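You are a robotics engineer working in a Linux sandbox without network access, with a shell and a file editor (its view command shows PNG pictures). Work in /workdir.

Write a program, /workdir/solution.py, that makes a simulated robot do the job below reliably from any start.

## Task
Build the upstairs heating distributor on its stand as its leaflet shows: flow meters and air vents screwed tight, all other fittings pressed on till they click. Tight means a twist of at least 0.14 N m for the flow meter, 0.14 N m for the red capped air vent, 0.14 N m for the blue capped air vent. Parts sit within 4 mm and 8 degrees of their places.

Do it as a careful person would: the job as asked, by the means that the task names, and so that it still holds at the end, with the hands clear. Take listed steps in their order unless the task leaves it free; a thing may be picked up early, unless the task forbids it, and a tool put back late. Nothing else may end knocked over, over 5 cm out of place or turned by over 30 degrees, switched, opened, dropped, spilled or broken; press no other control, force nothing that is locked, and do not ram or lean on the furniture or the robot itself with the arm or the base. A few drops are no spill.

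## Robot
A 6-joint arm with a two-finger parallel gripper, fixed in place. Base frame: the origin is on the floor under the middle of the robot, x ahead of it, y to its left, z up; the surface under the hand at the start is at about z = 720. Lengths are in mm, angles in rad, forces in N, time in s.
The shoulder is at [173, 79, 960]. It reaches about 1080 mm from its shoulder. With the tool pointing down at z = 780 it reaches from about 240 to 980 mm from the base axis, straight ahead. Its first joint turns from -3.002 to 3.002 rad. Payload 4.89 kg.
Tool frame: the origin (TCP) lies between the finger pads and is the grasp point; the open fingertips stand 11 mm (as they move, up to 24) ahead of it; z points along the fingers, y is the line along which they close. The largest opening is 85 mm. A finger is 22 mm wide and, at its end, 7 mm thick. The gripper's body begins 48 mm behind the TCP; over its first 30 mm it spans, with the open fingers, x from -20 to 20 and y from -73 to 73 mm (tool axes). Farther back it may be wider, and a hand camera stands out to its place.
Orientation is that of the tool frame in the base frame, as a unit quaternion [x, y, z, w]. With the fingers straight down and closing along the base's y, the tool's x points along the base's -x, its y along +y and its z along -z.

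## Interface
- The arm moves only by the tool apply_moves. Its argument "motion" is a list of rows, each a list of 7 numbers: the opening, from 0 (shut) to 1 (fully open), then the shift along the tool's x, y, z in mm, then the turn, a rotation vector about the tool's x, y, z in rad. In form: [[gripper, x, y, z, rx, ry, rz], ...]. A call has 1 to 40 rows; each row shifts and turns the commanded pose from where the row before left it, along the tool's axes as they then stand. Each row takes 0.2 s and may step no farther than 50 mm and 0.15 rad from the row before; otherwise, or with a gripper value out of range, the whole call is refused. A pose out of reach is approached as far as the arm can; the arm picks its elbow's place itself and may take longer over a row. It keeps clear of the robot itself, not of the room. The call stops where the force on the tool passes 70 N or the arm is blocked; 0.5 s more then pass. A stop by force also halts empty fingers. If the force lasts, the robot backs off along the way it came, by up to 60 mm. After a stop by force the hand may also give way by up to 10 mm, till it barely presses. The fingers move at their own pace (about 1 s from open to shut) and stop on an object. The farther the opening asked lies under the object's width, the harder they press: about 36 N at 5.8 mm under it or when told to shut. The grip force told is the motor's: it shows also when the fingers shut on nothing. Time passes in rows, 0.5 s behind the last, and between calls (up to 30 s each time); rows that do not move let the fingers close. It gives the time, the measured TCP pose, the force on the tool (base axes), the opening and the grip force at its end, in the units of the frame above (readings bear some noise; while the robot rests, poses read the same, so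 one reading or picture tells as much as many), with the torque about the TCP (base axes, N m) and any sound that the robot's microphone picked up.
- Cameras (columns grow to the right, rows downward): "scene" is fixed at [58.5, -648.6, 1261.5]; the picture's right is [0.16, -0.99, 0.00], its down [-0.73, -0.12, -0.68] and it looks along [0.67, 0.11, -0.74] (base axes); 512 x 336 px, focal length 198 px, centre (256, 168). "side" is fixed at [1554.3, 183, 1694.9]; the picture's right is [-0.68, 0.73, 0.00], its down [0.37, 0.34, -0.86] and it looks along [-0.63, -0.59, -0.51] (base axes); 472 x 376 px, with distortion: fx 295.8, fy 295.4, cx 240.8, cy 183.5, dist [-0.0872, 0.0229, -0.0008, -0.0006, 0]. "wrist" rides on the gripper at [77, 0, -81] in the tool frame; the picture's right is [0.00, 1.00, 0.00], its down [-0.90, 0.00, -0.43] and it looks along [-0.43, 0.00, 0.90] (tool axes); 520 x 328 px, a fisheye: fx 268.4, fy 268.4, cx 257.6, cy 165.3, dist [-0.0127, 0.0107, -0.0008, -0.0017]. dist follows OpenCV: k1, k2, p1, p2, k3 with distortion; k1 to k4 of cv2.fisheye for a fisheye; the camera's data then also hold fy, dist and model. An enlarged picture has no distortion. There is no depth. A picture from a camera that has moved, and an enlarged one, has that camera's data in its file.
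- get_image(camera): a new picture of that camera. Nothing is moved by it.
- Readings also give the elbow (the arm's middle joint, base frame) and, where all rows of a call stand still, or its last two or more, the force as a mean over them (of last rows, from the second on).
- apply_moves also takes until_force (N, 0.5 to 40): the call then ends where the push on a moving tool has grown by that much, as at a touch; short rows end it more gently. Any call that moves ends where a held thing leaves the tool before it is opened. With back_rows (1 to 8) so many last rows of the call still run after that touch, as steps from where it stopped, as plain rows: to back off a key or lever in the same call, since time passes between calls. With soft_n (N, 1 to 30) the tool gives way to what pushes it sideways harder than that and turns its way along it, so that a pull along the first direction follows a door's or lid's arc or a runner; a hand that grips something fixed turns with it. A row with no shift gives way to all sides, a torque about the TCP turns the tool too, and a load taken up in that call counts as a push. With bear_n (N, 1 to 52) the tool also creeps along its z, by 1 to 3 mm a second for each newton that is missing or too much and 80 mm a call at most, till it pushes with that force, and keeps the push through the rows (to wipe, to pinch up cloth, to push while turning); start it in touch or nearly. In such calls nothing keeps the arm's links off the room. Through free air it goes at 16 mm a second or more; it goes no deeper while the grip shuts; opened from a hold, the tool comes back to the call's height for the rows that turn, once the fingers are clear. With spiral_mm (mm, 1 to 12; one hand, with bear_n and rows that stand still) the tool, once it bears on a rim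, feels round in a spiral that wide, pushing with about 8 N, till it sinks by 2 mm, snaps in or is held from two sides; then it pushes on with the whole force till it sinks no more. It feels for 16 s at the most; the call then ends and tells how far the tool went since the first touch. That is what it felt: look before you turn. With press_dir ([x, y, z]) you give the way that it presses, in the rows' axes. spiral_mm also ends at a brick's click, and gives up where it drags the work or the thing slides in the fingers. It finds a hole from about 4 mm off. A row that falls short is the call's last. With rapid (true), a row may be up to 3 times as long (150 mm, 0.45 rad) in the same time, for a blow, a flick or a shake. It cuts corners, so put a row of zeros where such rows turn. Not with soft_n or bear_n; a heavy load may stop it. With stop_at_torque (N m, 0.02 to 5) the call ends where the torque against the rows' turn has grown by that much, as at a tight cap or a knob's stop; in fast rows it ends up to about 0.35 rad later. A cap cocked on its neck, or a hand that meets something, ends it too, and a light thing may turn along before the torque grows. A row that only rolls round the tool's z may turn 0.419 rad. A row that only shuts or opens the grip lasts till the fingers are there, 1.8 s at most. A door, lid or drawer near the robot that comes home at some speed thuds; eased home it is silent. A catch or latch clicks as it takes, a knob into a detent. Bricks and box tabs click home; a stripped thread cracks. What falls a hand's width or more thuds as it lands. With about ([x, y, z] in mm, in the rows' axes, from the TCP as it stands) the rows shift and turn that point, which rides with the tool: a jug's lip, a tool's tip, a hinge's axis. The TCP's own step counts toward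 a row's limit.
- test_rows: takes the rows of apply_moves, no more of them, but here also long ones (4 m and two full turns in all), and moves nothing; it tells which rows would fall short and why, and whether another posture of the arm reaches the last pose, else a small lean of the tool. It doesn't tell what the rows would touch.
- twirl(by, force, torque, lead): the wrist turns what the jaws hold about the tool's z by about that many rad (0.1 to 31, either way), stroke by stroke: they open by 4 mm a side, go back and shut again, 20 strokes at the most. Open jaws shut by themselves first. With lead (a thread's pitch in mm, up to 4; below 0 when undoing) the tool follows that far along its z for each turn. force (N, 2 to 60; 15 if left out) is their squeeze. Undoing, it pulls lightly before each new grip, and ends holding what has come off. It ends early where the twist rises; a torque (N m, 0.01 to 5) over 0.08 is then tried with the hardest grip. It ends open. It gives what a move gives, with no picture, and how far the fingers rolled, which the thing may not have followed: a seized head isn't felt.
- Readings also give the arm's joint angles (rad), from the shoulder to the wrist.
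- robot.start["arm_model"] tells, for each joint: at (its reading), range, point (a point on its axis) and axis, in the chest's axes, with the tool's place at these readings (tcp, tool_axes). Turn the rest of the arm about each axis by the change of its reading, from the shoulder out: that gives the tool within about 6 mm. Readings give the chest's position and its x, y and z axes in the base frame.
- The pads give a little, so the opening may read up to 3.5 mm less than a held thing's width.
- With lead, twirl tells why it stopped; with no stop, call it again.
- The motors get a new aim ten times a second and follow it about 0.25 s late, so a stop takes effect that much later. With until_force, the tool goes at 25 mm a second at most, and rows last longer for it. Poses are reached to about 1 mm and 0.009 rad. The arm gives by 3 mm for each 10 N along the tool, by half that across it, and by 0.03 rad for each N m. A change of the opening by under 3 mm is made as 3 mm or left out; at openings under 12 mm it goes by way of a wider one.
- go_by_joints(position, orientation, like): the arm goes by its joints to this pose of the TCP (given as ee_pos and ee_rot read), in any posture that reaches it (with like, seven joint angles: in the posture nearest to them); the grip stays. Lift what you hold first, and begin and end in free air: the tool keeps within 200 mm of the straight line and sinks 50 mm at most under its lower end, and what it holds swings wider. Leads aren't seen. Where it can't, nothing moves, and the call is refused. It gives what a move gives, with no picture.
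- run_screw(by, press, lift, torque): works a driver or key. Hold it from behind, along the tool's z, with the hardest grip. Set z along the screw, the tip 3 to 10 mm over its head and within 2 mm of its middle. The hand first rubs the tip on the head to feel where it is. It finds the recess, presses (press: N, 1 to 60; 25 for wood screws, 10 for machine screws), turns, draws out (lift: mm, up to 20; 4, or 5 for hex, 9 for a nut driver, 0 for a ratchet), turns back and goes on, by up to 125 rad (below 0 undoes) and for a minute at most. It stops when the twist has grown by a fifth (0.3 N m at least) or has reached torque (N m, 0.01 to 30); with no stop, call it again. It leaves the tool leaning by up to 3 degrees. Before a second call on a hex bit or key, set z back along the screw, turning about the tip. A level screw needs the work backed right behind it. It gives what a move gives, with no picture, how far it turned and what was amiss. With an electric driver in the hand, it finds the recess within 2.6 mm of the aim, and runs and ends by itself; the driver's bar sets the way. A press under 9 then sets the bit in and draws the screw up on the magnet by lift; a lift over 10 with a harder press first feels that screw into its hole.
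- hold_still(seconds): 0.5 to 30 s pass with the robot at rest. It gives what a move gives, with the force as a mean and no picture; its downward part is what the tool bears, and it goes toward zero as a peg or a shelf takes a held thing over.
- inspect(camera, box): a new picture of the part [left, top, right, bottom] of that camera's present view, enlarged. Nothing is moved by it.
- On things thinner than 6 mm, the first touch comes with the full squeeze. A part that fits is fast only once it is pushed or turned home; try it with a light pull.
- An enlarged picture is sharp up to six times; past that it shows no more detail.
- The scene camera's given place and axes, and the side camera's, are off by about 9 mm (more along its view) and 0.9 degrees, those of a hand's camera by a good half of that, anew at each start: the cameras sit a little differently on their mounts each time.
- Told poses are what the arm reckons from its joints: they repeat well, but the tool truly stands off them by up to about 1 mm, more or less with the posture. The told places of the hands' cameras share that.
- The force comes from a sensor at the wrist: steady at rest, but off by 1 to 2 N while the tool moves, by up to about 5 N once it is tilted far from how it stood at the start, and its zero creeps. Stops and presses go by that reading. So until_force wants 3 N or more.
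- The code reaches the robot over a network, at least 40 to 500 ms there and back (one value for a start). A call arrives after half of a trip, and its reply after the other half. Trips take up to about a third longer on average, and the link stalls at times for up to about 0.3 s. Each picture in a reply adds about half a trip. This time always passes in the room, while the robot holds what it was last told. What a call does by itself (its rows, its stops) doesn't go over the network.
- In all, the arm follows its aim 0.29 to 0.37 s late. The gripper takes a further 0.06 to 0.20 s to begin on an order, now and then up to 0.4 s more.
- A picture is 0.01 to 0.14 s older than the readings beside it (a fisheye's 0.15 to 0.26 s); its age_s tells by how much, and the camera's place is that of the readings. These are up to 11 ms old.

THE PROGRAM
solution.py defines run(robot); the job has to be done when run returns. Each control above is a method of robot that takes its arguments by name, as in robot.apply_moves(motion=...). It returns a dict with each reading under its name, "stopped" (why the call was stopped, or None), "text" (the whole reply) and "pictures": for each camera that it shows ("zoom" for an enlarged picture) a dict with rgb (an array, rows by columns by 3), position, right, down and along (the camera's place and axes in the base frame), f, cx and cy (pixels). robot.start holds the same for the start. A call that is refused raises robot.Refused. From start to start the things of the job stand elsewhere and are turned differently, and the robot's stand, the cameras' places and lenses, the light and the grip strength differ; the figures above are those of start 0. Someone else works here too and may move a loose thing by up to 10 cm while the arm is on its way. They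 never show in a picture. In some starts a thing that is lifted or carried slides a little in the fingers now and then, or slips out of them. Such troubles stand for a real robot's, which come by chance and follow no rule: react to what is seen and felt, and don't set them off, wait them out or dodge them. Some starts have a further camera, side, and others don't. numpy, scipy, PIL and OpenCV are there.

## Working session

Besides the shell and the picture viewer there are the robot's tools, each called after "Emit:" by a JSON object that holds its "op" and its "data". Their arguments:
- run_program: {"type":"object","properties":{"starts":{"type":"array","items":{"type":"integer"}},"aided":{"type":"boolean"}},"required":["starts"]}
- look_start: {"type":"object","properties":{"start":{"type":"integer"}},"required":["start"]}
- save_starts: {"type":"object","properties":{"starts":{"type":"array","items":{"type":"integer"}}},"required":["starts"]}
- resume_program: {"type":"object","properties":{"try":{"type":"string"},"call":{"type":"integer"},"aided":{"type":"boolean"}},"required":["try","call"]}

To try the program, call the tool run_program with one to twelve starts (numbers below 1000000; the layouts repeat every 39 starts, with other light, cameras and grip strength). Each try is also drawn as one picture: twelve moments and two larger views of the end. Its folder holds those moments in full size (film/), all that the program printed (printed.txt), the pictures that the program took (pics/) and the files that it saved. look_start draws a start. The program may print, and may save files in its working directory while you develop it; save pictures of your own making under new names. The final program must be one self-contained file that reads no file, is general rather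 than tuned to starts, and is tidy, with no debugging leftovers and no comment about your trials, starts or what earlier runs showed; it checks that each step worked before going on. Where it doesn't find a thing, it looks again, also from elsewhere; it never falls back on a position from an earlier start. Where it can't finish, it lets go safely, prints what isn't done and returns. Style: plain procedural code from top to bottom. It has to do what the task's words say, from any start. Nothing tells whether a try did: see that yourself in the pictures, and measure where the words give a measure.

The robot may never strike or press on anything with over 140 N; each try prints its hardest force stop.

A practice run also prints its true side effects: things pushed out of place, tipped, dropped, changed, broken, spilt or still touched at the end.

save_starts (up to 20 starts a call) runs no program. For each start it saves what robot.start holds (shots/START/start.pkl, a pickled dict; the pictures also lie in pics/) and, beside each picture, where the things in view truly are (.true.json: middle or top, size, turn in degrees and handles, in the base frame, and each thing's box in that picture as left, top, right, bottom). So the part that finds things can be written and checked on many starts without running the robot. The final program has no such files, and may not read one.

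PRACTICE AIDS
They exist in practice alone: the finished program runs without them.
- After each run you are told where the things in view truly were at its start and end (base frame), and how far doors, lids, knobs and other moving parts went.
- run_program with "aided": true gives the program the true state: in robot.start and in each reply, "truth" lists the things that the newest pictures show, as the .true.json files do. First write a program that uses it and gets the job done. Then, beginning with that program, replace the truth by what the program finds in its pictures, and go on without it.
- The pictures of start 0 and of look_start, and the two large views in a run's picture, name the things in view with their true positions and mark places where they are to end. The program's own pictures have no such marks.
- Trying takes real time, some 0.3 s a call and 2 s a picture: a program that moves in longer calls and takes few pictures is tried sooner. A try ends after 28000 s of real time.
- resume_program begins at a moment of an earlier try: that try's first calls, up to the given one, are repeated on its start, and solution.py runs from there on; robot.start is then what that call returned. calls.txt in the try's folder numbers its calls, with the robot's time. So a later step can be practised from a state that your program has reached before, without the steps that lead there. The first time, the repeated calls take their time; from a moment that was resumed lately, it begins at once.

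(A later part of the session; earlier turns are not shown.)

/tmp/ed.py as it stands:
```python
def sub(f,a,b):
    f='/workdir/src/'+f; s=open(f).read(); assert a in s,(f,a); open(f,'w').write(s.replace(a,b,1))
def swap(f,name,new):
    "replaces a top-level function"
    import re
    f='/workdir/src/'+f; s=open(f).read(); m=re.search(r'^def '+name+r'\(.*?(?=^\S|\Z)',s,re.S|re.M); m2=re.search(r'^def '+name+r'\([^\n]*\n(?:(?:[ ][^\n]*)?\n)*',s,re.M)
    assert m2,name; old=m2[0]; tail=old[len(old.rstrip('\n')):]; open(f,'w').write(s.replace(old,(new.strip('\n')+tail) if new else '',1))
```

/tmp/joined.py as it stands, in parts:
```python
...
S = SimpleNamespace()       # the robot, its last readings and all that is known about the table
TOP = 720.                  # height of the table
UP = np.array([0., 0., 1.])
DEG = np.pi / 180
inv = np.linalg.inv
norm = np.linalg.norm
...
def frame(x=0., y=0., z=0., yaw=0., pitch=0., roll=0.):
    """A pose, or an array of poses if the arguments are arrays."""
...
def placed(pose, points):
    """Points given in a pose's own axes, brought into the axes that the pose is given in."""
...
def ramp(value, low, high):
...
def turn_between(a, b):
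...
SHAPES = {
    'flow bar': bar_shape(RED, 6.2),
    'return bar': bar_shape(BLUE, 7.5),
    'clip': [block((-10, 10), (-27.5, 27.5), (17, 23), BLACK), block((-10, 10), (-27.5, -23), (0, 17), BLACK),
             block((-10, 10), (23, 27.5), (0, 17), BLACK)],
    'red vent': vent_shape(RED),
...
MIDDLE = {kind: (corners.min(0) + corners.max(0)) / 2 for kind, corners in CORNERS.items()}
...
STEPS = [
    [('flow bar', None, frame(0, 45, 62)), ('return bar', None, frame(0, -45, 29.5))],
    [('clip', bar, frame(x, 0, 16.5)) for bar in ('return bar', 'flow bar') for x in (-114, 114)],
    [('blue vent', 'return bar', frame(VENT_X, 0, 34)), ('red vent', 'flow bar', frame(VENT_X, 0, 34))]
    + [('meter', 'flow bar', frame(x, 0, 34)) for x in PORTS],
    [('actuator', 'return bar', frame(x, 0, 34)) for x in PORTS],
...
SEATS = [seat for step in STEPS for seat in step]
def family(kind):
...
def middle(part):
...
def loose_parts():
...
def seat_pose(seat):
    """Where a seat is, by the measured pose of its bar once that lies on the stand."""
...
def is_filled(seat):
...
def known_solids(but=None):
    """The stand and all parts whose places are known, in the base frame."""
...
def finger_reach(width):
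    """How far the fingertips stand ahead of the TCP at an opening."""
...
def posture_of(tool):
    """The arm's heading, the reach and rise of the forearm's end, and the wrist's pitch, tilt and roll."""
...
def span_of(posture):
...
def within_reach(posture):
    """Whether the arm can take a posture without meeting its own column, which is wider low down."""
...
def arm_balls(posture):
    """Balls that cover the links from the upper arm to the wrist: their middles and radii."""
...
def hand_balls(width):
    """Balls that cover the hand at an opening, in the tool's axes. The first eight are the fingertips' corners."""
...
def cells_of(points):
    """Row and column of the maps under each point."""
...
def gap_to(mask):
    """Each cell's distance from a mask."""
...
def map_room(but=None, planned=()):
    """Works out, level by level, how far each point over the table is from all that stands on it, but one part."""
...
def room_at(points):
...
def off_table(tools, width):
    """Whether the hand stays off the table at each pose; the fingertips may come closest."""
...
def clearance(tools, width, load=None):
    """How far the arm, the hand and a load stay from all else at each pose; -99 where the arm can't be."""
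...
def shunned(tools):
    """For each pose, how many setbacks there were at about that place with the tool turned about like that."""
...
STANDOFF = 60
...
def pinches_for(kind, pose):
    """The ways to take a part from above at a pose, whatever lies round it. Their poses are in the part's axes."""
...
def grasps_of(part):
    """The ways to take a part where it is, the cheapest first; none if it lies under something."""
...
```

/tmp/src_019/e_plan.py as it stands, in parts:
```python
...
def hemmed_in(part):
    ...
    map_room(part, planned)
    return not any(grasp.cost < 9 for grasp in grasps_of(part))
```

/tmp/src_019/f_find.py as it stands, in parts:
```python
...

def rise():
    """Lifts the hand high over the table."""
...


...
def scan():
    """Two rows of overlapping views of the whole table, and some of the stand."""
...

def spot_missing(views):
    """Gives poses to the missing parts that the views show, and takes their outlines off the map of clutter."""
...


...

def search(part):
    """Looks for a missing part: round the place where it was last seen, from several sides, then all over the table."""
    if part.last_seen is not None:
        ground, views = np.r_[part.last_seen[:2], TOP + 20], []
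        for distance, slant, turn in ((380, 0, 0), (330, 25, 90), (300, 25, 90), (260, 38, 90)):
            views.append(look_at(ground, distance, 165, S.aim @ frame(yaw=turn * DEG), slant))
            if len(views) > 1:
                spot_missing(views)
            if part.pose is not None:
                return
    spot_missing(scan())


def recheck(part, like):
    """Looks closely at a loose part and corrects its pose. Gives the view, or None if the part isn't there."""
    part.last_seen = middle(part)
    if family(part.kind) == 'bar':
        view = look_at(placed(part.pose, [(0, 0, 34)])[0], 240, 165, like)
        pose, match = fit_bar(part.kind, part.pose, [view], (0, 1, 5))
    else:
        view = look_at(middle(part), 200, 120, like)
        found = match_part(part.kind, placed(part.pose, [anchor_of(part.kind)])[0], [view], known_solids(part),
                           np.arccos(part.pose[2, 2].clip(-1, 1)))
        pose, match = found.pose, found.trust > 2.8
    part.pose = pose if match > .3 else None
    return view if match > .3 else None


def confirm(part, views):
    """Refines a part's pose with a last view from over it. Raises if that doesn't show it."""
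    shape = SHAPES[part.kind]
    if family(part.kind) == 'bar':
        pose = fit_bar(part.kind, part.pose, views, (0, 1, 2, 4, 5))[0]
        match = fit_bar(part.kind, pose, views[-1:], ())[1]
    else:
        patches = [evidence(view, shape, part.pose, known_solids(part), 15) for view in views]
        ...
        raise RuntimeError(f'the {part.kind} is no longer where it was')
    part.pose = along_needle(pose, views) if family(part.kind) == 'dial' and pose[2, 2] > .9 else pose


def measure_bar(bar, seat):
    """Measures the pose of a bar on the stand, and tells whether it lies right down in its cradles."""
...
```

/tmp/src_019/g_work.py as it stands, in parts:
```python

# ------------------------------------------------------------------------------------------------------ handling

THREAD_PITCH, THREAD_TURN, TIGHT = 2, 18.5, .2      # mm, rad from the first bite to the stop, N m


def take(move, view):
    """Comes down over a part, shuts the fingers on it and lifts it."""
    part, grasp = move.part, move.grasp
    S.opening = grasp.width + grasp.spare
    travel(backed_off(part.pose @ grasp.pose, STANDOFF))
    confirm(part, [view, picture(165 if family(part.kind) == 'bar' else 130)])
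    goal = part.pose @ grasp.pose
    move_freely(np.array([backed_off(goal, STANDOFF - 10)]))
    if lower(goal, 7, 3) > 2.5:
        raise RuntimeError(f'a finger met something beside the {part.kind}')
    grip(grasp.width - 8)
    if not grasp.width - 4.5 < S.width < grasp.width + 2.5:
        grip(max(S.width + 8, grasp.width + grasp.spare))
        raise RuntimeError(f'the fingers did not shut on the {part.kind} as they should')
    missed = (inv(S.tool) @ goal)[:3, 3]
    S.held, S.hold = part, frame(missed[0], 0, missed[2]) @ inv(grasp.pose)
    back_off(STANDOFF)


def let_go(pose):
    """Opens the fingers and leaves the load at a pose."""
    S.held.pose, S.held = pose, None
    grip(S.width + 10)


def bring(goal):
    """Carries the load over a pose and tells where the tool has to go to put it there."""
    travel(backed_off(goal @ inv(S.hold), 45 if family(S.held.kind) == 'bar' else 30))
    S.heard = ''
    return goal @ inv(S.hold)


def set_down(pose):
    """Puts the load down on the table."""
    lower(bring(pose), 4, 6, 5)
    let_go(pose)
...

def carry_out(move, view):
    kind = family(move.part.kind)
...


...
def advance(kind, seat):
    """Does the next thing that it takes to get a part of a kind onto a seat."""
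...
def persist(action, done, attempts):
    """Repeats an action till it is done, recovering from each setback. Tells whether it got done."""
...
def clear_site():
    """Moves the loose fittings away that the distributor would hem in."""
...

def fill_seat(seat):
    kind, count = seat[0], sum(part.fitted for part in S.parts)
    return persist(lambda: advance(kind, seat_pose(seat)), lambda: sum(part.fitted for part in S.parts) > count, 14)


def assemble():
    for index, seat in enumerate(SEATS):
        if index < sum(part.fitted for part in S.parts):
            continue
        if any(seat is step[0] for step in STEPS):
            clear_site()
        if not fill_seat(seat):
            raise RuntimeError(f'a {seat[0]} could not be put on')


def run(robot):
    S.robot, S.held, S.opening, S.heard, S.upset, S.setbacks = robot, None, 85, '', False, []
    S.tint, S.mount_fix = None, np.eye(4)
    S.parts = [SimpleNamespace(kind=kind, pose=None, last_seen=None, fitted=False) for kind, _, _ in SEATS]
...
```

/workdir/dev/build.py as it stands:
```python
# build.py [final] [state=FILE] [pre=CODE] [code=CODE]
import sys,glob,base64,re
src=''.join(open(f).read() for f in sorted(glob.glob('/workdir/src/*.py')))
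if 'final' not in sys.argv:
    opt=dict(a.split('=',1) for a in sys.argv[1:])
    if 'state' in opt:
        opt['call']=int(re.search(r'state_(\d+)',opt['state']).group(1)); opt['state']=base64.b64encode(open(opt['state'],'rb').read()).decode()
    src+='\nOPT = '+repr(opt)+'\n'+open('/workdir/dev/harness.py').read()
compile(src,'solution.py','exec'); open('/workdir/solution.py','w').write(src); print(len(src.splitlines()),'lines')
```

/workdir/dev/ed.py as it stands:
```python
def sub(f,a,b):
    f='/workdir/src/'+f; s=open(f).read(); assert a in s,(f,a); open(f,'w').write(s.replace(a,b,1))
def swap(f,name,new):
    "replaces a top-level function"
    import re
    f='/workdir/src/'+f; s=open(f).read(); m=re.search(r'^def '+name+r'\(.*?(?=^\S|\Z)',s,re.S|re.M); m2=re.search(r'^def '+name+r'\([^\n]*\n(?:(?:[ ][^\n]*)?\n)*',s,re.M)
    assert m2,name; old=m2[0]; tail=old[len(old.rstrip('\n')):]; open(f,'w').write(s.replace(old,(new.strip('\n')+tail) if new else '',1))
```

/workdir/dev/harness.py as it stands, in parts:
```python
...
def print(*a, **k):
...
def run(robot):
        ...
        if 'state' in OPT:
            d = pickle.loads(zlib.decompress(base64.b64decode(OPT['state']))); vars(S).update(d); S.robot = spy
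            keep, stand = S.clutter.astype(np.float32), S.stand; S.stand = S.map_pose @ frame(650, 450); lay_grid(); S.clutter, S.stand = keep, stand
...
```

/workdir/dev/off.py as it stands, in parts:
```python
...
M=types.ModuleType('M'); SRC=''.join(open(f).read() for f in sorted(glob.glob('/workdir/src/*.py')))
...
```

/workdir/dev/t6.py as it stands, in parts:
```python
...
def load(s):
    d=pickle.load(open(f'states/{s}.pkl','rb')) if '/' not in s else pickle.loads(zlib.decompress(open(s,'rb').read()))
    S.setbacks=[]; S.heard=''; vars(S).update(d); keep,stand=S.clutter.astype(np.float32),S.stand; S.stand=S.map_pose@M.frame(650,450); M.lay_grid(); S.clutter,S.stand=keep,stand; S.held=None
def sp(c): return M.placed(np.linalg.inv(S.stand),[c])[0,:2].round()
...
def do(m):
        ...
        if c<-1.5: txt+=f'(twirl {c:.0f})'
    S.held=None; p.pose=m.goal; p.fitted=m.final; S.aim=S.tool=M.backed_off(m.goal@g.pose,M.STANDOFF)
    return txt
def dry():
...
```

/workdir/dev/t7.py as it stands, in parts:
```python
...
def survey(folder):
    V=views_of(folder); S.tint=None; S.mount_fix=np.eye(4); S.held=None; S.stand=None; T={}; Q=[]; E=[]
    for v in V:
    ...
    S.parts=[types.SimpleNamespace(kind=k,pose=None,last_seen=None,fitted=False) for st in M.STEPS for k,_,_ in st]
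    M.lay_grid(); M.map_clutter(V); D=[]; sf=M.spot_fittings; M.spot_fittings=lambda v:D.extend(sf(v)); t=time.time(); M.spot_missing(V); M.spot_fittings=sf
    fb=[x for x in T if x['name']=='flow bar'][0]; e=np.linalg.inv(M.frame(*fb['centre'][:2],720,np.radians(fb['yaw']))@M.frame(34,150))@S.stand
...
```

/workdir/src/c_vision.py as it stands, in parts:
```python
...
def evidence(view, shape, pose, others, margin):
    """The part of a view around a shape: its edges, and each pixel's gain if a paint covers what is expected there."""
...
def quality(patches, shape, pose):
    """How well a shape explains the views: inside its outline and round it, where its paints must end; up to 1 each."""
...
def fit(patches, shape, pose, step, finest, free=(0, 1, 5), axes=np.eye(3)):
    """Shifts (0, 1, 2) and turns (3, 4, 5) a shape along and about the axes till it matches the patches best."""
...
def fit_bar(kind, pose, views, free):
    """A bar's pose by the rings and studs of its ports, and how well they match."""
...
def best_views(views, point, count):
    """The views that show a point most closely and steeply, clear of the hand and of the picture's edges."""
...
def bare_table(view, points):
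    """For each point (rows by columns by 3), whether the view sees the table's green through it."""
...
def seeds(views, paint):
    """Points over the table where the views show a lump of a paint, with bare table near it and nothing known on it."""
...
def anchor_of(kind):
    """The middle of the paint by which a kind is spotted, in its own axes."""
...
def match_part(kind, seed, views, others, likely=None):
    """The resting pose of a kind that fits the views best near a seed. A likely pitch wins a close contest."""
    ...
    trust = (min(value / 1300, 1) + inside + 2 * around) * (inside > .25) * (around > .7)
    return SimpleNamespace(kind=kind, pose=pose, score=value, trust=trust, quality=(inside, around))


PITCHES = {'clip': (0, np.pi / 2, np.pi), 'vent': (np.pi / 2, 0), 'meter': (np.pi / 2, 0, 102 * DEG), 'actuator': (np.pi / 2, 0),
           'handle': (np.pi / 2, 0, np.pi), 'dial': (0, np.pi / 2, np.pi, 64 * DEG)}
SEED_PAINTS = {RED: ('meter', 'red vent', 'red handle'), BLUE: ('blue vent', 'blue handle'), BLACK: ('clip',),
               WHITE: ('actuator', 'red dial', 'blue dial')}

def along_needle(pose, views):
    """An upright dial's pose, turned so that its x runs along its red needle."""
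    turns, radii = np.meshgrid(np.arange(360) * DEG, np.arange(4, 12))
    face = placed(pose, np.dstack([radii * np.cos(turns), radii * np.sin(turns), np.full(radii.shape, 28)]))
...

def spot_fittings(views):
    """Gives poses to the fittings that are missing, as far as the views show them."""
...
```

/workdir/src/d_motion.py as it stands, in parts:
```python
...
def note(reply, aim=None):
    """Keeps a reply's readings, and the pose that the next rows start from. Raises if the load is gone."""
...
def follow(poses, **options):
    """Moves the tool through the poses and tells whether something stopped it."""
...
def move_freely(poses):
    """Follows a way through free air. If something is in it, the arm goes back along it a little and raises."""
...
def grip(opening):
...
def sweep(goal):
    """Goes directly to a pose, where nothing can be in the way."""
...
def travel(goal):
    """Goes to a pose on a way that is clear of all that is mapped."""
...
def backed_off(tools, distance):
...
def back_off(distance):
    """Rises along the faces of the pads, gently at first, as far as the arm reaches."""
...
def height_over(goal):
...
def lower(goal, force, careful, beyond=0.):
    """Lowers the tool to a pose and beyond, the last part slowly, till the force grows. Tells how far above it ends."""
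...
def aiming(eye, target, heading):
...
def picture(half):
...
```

View /workdir/view/a.png

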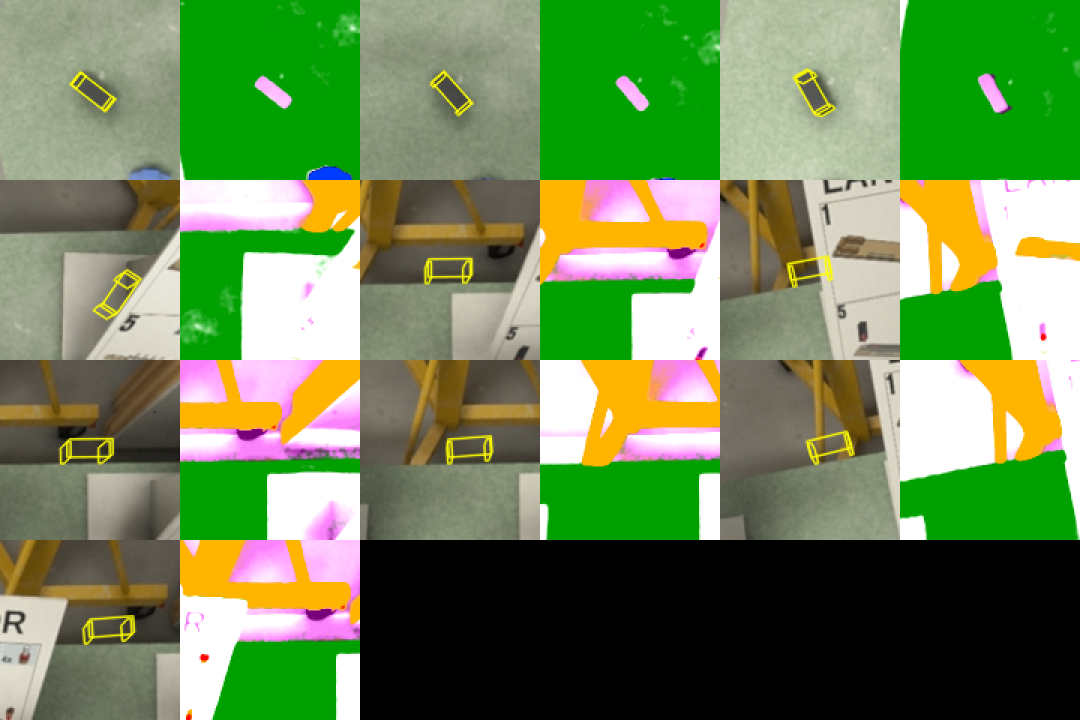

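```bash
cd /workdir; cat > /tmp/e.py <<'E'
import sys; sys.path.insert(0,'/workdir/dev')
from ed import *
swap('c_vision.py','spot_fittings','''
def spot_fittings(views, wary):
    """Gives poses to the missing fittings that the views show. Wary, it asks more where a close look has found none."""
    missing = [part for part in S.parts if part.pose is None]
    others, found = known_solids(), []
    for paint, kinds in SEED_PAINTS.items():
        kinds = [kind for kind in kinds if any(part.kind == kind for part in missing)]
        for seed in seeds(views, paint) if kinds else []:
            near = best_views(views, seed, 3)
            found += [match_part(kind, seed, near, others) for kind in kinds if near]
    distinct, beside_tall = [], gap_to(S.clutter > 150) < 15
    for match in sorted(found, key=lambda match: -match.score):
        doubt = .3 * sum(norm(middle(match) - place) < 25 for place in S.refuted)
        if (match.trust > 2.6 + wary * doubt and not beside_tall[cells_of(middle(match))]
                and all(norm(middle(match) - middle(other)) > 22 for other in distinct)):
            match.trust -= doubt + .4 * (match.views == 1) + ramp(norm((match.pose - S.stand)[:3, 3]), 450, 650)
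            distinct.append(match)
    for match in sorted(distinct, key=lambda match: -match.trust):
        for part in missing:
            if part.kind == match.kind and part.pose is None:
                part.pose = match.pose
                break
    return distinct
''')
sub('c_vision.py',"trust=trust, quality=(inside, around))","trust=trust, views=len(views), quality=(inside, around))")
sub('c_vision.py','''PITCHES = {''','''def match_on_seat(part, seat, views):
    """The pose that fits the views best for a fitting that stands on or over a seat, and how well it fits."""
    shape = SHAPES[part.kind]
    patches = [evidence(view, shape, seat, known_solids(part), 20) for view in views]
    pose = fit(patches, shape, seat @ frame(z=3), 2, .2, (0, 1, 2))[0]
    return pose, quality(patches, shape, pose)[0] * (norm((pose - seat)[:2, 3]) < 6)


PITCHES = {''')
swap('d_motion.py','look_at','''
def viewpoint(point, distance, like, slant):
    """The best tool pose to see a point from a distance, at about a slant and turned about like another, or None."""
    slants, sides, headings = np.meshgrid(np.array([0, 13, 25, 38, 50]) * DEG, *[np.arange(16) * np.pi / 8] * 2)
    ways = frame(yaw=sides.ravel(), pitch=slants.ravel())[:, :3, 2]
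    tools = aiming(point + distance * ways, point, headings.ravel())
    sight = point + np.linspace(45, distance, 30)[:, None, None] * ways
    cost = (abs(slants.ravel() / DEG - slant) / 15 + Rotation.from_matrix((inv(like) @ tools)[:, :3, :3]).magnitude()
            + .3 * abs(posture_of(tools)[:, 5] - posture_of(like)[5]) + 4 * (1 - ramp(room_at(sight).min(0), 0, 25)))
    gaps = clearance(tools, 85)
    cost += 4 * (1 - ramp(gaps, 8, 30)) + 99 * (gaps < 8) + ramp(span_of(posture_of(tools)), 770, 813)
    cost += 2 * shunned(tools)
    return tools[cost.argmin()] if cost.min() < 99 else None


def look_at(point, distance, half, like=None, slant=25):
    """A close view of a point, from farther off if the hand has no room."""
    S.opening = 85
    map_room()
    for farther in (0, 60, 120, 200):
        tool = viewpoint(point, distance + farther, S.aim if like is None else like, slant)
        if tool is not None:
            travel(tool)
            view = picture(half)
            bare = bare_table(view, S.grid) & S.table & (S.clutter < 70)
            S.clutter[bare], S.bare[bare] = 0, True
            return view
    raise RuntimeError('the camera gets no close view')
''')
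sub('f_find.py','def spot_missing(views):','def spot_missing(views, wary=False):')
sub('f_find.py','    spot_fittings(views)','    spot_fittings(views, wary)')
swap('f_find.py','search','''
def search(part):
    """Looks for a missing part: round the place where it was last seen, from several sides, then all over the table."""
    if part.last_seen is not None:
        ground, views = np.r_[part.last_seen[:2], TOP + 20], []
        for distance, slant, turn in ((380, 0, 0), (330, 25, 90), (300, 25, 90), (260, 38, 90)):
            views.append(look_at(ground, distance, 165, S.aim @ frame(yaw=turn * DEG), slant))
            if len(views) > 1:
                spot_missing(views, True)
            if part.pose is not None:
                return
        for seat in SEATS[2:]:
            if seat[0] == part.kind and not is_filled(seat) and norm((seat_pose(seat)[:3, 3] - ground)[:2]) < 40:
                pose, match = match_on_seat(part, seat_pose(seat), views)
                if match > ON_SEAT:
                    part.pose = pose
                    return
    spot_missing(scan())
''')
swap('f_find.py','recheck','''
def recheck(part, like):
    """Looks closely at a loose part and corrects its pose. Gives the view, or None if the part isn't there."""
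    rough, part.last_seen, bar = part.pose, middle(part), family(part.kind) == 'bar'
    view = look_at(placed(rough, [(0, 0, 34)])[0], 240, 165, like) if bar else look_at(middle(part), 200, 120, like)
    if bar:
        pose, match = fit_bar(part.kind, rough, [view], (0, 1, 5))
        seen = match > .3
    elif part.last_seen[2] > TOP + 50:
        pose, match = match_on_seat(part, rough, [view])
        seen = match > ON_SEAT
    else:
        match = match_part(part.kind, placed(rough, [anchor_of(part.kind)])[0], [view], known_solids(part),
                           np.arccos(rough[2, 2].clip(-1, 1)))
        pose, seen = match.pose, match.trust > 2.8
    if not seen:
        S.refuted.append(part.last_seen)
        part.pose = None
        return None
    part.pose = along_needle(part.kind, pose, [view])
    return view
''')
sub('f_find.py',"part.pose = along_needle(pose, views) if family(part.kind) == 'dial' and pose[2, 2] > .9 else pose","part.pose = along_needle(part.kind, pose, views)")
sub('c_vision.py','''def along_needle(pose, views):
    """An upright dial's pose, turned so that its x runs along its red needle."""
''','''def along_needle(kind, pose, views):
    """A part's pose; that of an upright dial is turned so that its x runs along its red needle."""
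    if family(kind) != 'dial' or pose[2, 2] < .9:
        return pose
''')
sub('f_find.py','def rise():','ON_SEAT = .25       # the least match of a fitting that stands on its seat\n\n\ndef rise():')
E
python /tmp/e.py; python - <<'E'
import re
s=open('/workdir/src/g_work.py').read()
head='''

# ------------------------------------------------------------------------------------------------------ handling

THREAD_PITCH, THREAD_TURN, TIGHT = 2, 18.5, .2      # mm, rad from the first bite to the stop, N m
RIM = 9.5                                           # a fitting that stops higher over its seat is on the stud's rim


def take(move, view):
    """Comes down over a part, shuts the fingers on it and lifts it."""
    part, grasp = move.part, move.grasp
    S.opening = grasp.width + grasp.spare
    travel(backed_off(part.pose @ grasp.pose, STANDOFF))
    confirm(part, [view, picture(165 if family(part.kind) == 'bar' else 130)])
    goal = part.pose @ grasp.pose
    if norm(turn_between(S.aim, goal)) > .4:
        raise RuntimeError(f'the {part.kind} is not turned as it seemed')
    sweep(backed_off(goal, STANDOFF - 10))
    if lower(goal, 7, 3) > 2.5:
        raise RuntimeError(f'a finger met something beside the {part.kind}')
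    grip(grasp.width - 8)
    if not grasp.width - 4.5 < S.width < grasp.width + 2.5:
        grip(max(S.width + 8, grasp.width + grasp.spare))
        raise RuntimeError(f'the fingers did not shut on the {part.kind} as they should')
    missed = (inv(S.tool) @ goal)[:3, 3]
    S.held, S.hold = part, frame(missed[0], 0, missed[2]) @ inv(grasp.pose)
    back_off(STANDOFF)


def let_go(pose):
    """Opens the fingers, leaves the load at a pose and rises."""
    S.held.pose, S.held = pose, None
    grip(S.width + 10)
    back_off(STANDOFF)


def bring(goal):
    """Carries the load over a pose and tells where the tool has to go to put it there."""
    travel(backed_off(goal @ inv(S.hold), 45 if family(S.held.kind) == 'bar' else 30))
    S.heard = ''
    return goal @ inv(S.hold)


def set_down(pose):
    """Puts the load down on the table."""
    goal = bring(pose)
    if lower(goal, 4, 6, 5) > 7 and lower(goal, 8, 6, 5) > 7 and pose is not S.held.pose:
        raise RuntimeError(f'something lies where the {S.held.kind} was to go')
    let_go(pose)


def lay_in(bar, seat):
    """Lowers a bar into its cradles. Where a collar catches on a cradle, it tries again a little farther along."""
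    goal = bring(seat)
    for along in (0, 1.6, -1.6, 3.2, -3.2, 0):
        shifted = frame(*along * seat[:3, 0]) @ goal
        if S.reply['stopped']:
            back_off(15)
            sweep(backed_off(shifted, height_over(goal)))
        if lower(shifted, 10, 10, 12) < 3.5:
            break
    let_go(seat)
    bar.fitted = measure_bar(bar, seat)
    if not bar.fitted:
        raise RuntimeError(f'the {bar.kind} does not lie right in its cradles')


def clicked():
    return max(S.heard.rfind('snap'), S.heard.rfind('click')) > S.heard.rfind('pop')


def find_stud(goal):
    """Lowers the load onto its stud, feeling round if it stops on the rim. Gives the tool's goal as it was felt."""
    if lower(goal, 10, 15, 3) < RIM or clicked():
        return goal
    follow(np.array([S.aim] * 3), bear_n=10, spiral_mm=5, press_dir=(-UP @ S.aim[:3, :3]).tolist())
    if height_over(goal) > RIM + 1 and not clicked():
        raise RuntimeError(f'the {S.held.kind} did not find its stud')
    return backed_off(S.tool, -height_over(goal))


def push_home(part, seat):
    """Pushes with the shut fingertips on the top of a fitting that sits on its seat."""
    top = placed(seat, [(0, 0, 16 if family(part.kind) == 'handle' else 2 * MIDDLE[part.kind][2])])[0]
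    goal = frame(*top - S.aim[:3, 3]) @ S.aim @ frame(z=-finger_reach(0))
    grip(0)
    sweep(backed_off(goal, 20))
    lower(goal, 38, 8, 18)
    back_off(STANDOFF)


def press_on(part, seat):
    """Presses the load onto its seat till it clicks; with the fingertips if it slides in the grip first."""
    goal = bring(seat)
    if part.kind != 'clip':
        goal = find_stud(goal)
    if not clicked():
        if S.reply['stopped']:
            back_off(3)
        if lower(goal, 26, 6, 11) > 7 and not clicked():
            raise RuntimeError(f'the {part.kind} does not go down on its seat')
    let_go(seat)
    if not clicked():
        push_home(part, seat)
    part.fitted = clicked()
    if not part.fitted:
        raise RuntimeError(f'the {part.kind} did not click')


def twirl(by):
    """Turns the fitting on its thread. Tells whether the twist has grown till it is tight."""
    note(S.robot.twirl(by=by, force=15, torque=TIGHT, lead=THREAD_PITCH * np.sign(by)))
    S.opening = S.width
    return 'torque asked for' in (S.reply['stopped'] or '')


def screw_on(part, seat):
    """Sets the load on its thread and turns it till it is tight. One that binds early is turned back off."""
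    goal, wide = find_stud(bring(seat)), S.width + 10
    S.held, part.pose, rolled = None, seat, 0
    for by in (3, 31, 31):
        tight = twirl(by)
        rolled += S.reply['fingers rolled']
        if tight:
            break
        S.opening = max(S.width, wide)
        height = goal[2, 3] + max(THREAD_TURN - rolled, 0) * THREAD_PITCH / (2 * np.pi)
        move_freely(np.array([S.aim, backed_off(S.aim, height - S.aim[2, 3])]))
    part.fitted = tight and rolled > .6 * THREAD_TURN
    if tight and not part.fitted:
        twirl(-rolled - 2)
        grip(wide)
    back_off(STANDOFF)
    if not part.fitted:
        raise RuntimeError(f'the {part.kind} did not screw down')


'''
tail=s[s.index('def carry_out'):]
open('/workdir/src/g_work.py','w').write(head+tail)
E
cat > /tmp/e.py <<'E'
import sys; sys.path.insert(0,'/workdir/dev')
from ed import *
swap('g_work.py','fill_seat','''
def fill_seat(seat):
    return persist(lambda: advance(seat[0], seat_pose(seat)), lambda: is_filled(seat), 16)
''')
swap('g_work.py','assemble','''
def assemble():
    for step in STEPS:
        clear_site()
        for seat in step:
            if not fill_seat(seat):
                raise RuntimeError(f'the {seat[0]} could not be put on')
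''')
sub('g_work.py',"S.tint, S.mount_fix = None, np.eye(4)","S.tint, S.mount_fix, S.refuted = None, np.eye(4), []")
E
python /tmp/e.py
sed -i 's/S.setbacks=\[\]; S.heard/S.refuted=[]; S.setbacks=[]; S.heard/' dev/t6.py
sed -i 's/M.spot_fittings=lambda v:D.extend(sf(v))/M.spot_fittings=lambda v,w:D.extend(sf(v,w))/; s/S.held=None; S.stand=None;/S.held=None; S.refuted=[]; S.stand=None;/' dev/t7.py
sed -i 's/vars(S).update(d); S.robot = spy/S.refuted = []; vars(S).update(d); S.robot = spy/' dev/harness.py
python dev/t7.py runs/019_start0 runs/019_start13 | cut -c1-200; python dev/t6.py 0 13 3
```

```text
runs/019_start0 True calib 0.38 stand [-1.72 -0.21] 0.12 base [   7. -717.] t 22 16
   return bar   at [ -35. -214.] err [0.9 1.6 4.4] yaw 0 tilt 0/0 
   median err [1.72 0.93] [('bh', [-287.0, 90.0], 0, np.float64(1.95)), ('rh', [-325.0, -123.0], 0, np.float64(1.87)), ('bd', [-337.0, 29.0], 1, np.float64(1.7)), ('rd', [-385.0, -241.0], 1, np.float6
runs/019_start13 True calib 0.29 stand [-0.    0.29] -0.06 base [-209.  647.] t 23 16
   median err [0.68 0.53] [('bh', [-380.0, 96.0], 0, np.float64(1.94)), ('rh', [-330.0, 21.0], 0, np.float64(1.89)), ('bd', [-373.0, -154.0], 1, np.float64(1.48)), ('rd', [-317.0, 135.0], 1, np.float6
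0: 38 moves; travel 322 cpu 56  | actua>22 !!there is no clear way for the arm actua=0
13: 38 moves; travel 352 cpu 51  RESCUE clip>14 RESCUE clip>16 | actuator NO PLAN (array([ 397., -203.]), np.float64(1044.0))
3: 40 moves; travel 353 cpu 48  RESCUE clip>14 | clip NO PLAN (array([ -61., -203.]), np.float64(851.0))
```

```bash
cd /workdir; cat > /tmp/a.py <<'E'
import sys; sys.path.insert(0,'dev')
from t6 import *
load('3')
for p,s in zip(S.parts[:2],M.SEATS): p.pose=M.seat_pose(s); p.fitted=True
p=min(M.loose_parts(),key=lambda p:np.linalg.norm(sp(M.middle(p))-(-61,-203))); print(p.kind,p.pose[2,2])
M.map_room(p); G=M.grasps_of(p); print(len(G),[round(g.cost,1) for g in G[:5]])
r,c=M.cells_of(M.middle(p)); print(S.heights[r-14:r+15:2,c-24:c+25:2].astype(int)[::-1])
load('0')
old=M.route
def route(a,b,w,l):
    r=old(a,b,w,l)
    if r is None:
        pa,pb=M.posture_of(np.array([a,b])); print('\nfail',pa,pb,M.clearance(np.array([a,b]),w,l),M.span_of(pa),M.span_of(pb),sp(a[:3,3]),sp(b[:3,3]),l is None)
    return r
M.route=route; dry()
E
python /tmp/a.py
```

```text
clip -1.0000000000000002
0 []
[[25 25 25 25 25 25 25 25 25  0  0  0  0  0  0  0  0  0  0  0  0  0  0  0  0]
 [25 25 25 25 25 25 25 25  0  0  0  0  0  0  0  0  0  0  0  0  0  0  0  0  0]
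 [ 0 25 25 25 25 25 25  0  0  0  0  0  0  0  0  0  0  0  0  0  0  0  0  0  0]
 [ 0 25 25 25 25 25  0  0  0  0  0  0  0  0  0  0  0  0  0  0  0  0  0  0  0]
 [ 0 14 25 25 25  0  0  0  0  0  0  0  0  0  0  0  0  0  0  0  0  0  0  0  0]
 [15 25 25 25 25  0  0  0  0  0  0  0  0  0  0  0  0  0  0  0  0  0  0  0  0]
 [25 25 25 25 25  0  0  0  0  0  0  0  0  0  0  0  0  0  0  0  0  0  0  0  0]
 [25 25 25 25 25  0  0  0  0  0  0  0  0  0  0  0  0  0  0  0  0  0  0  0  0]
 [25 25 25 25 25  0  0  0  0  0  0  0  0  0  0  0  0  0  0  0  0  0  0  0  0]
 [25 25 25 25 25  0  0  0  0  0  0  0  0  0  0  0  0  0  0  0  0  0  0  0  0]
 [25 25 25 25 25  0  0  0  0  0  0  0  0  0  0  0  0  0  0  0  0  0  0  0  0]
 [25 25 25 25 25 25  0  0  0  0  0  0  0  0  0  0  0  0  0  0  0  0  0  0  0]
 [25 25 25 25 25 25 25 25 25  0  0  0  0  0  0  0  0  0  0  0  0  0  0  0  0]
 [25 25 25 25 25 25 25 25 25  0  0  0  0  0  0  0  0  0  0  0  0  0  0  0  0]
 [25 25 25 25 25 25 25 25 25  0  0  0  0  0  0  0  0  0  0  0  0  0  0  0  0]]

fail [ -0.8  802.11  90.91   0.29  -0.55  -0.23] [ -0.78 805.29  41.38   0.43  -0.84  -1.02] [30.  1.] 807.2494720743653 806.3525656557168 [ 17. 123.] [ 48. 112.] True
38 moves; travel 322 cpu 53  | actua>22 !!there is no clear way for the arm actua=0
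```

```bash
cd /workdir; cat > /tmp/a.py <<'E'
import sys; sys.path.insert(0,'dev')
from t6 import *
load('3')
for p,s in zip(S.parts[:2],M.SEATS): p.pose=M.seat_pose(s); p.fitted=True
p=min(M.loose_parts(),key=lambda p:np.linalg.norm(sp(M.middle(p))-(-61,-203))); M.map_room(p)
G=M.pinches_for('clip',p.pose); print(len(G))
for w in (55,20,):
    T=p.pose@np.array([g.pose for g in G if g.width==w]); po=M.posture_of(T); ok=M.within_reach(po)&M.off_table(T,w+9); T,po=T[ok],po[ok]
    l,r=M.arm_balls(po); h=M.hand_balls(w+9); a=(M.room_at(l)-r); b=M.room_at(M.placed(T,h[:,:3]))-h[:,3]
    i=np.argsort(-np.minimum(a.min(1),b.min(1)))[:6]; print(w,ok.sum(),[(a[k].min(),a[k].argmin(),b[k].min(),b[k].argmin()) for k in i])
r,c=M.cells_of(M.middle(p)); print(S.heights[r-40:r+41:4,c-40:c+41:4].astype(int)[::-1]); print((np.linalg.inv(S.stand)@p.pose)[:3,:3])
E
python /tmp/a.py | sed 's/np.float64//g; s/np.int64//g'
```

```text
170
55 13 [((39.5), (5), (-1.5), (8)), ((35.24457592813633), (6), (-1.5), (8)), ((8.0), (5), (-1.5), (8)), ((8.0), (5), (-1.5), (8)), ((51.5), (4), (-1.5), (8)), ((61.5), (19), (-1.5), (8))]
20 2 [((39.5), (5), (7.5), (5)), ((39.5), (5), (7.5), (6))]
[[ 0  0  0  0  0  0  0  0  0  0  0  0  0  0  0  0  0  0  0  0  0]
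 [ 0  0  0  0  0  0  0  0  0  0  0  0  0  0  0  0  0  0  0  0  0]
 [ 0  0  0  0  0 25 25 25  0  0  0  0  0  0  0  0  0  0  0  0  0]
 [25 25 25 25 25 25 25 25 25  0  0  0  0  0  0  0  0  0 25 25 25]
 [25 25 25 25 25 25 25 25 25  0  0  0  0  0  0  0  0  0 25 25 25]
 [25 25 25 25 25 25 25 25 25  0  0  0  0  0  0  0  0  0 25 25 25]
 [25 25 25 25 25 25 25 25 25  0  0  0  0  0  0  0  0  0 25 25 25]
 [ 0  0  0  0 25 25 25 25  0  0  0  0  0  0  0  0  0  0  0  0  0]
 [ 0  0  0  0  0 25 25  0  0  0  0  0  0  0  0  0  0  0  0  0  0]
 [ 0  0 25 25 15 25 25  0  0  0  0  0  0  0  0  0  0  0 25 25 25]
 [25 25 25 25 25 25 25  0  0  0  0  0  0  0  0  0  0  0 25 25 25]
 [25 25 25 25 25 25 25  0  0  0  0  0  0  0  0  0  0  0 25 25 25]
 [25 25 25 25 25 25 25  0  0  0  0  0  0  0  0  0  0  0 25 25 25]
 [25 25 25 25 25 25 25 25 25  0  0  0  0  0  0  0  0  0 25 25 25]
 [ 0  0  0  0  0 25 25 25  0  0  0  0  0  0  0  0  0  0  0  0  0]
 [ 0  0  0  0  0 25 25  0  0  0  0  0  0  0  0  0  0  0  0  0  0]
 [ 0  0  0  0  0  0  0  0  0  0  0  0  0  0  0  0  0  0  0  0  0]
 [ 0  0  0  0  0  0  0  0  0  0  0  0  0  0  0  0  0  0  0  0  0]
 [ 0  0  0  0  0  0  0  0  0  0  0  0  0  0  0  0  0  0  0  0  0]
 [ 0  0  0  0  0  0  0  0  0  0  0  0  0  0  0  0  0  0  0  0  0]
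 [ 0  0  0  0  0  0  0  0  0  0  0  0  0  0  0  0  0  0  0  0  0]]
[[ 0.  1. -0.]
 [ 1. -0. -0.]
 [-0.  0. -1.]]
```

```bash
cd /workdir; python - <<'E'
import sys; sys.path.insert(0,'/workdir/dev')
from ed import *
sub('e_plan.py',"    return not any(grasp.cost < 9 for grasp in grasps_of(part))","    return not any(grasp.cost < (8 if part.pose[2, 2] > .9 else 5) for grasp in grasps_of(part))")
s=open('/workdir/dev/t6.py').read()
s=s.replace("    S.held=None; p.pose=m.goal;","    if 'bar' in p.kind:\n        q=M.placed(np.linalg.inv(p.pose),S.grid); S.clutter[(abs(q[...,1])<32)&(q[...,0]>-260)&(q[...,0]<195)&(abs(abs(q[...,0])-102)>14)&(S.clutter<70)]=0\n    S.held=None; p.pose=m.goal;")
open('/workdir/dev/t6.py','w').write(s)
E
python dev/build.py "pre=assemble=lambda:checkpoint()"
```

```text
1584 lines
```

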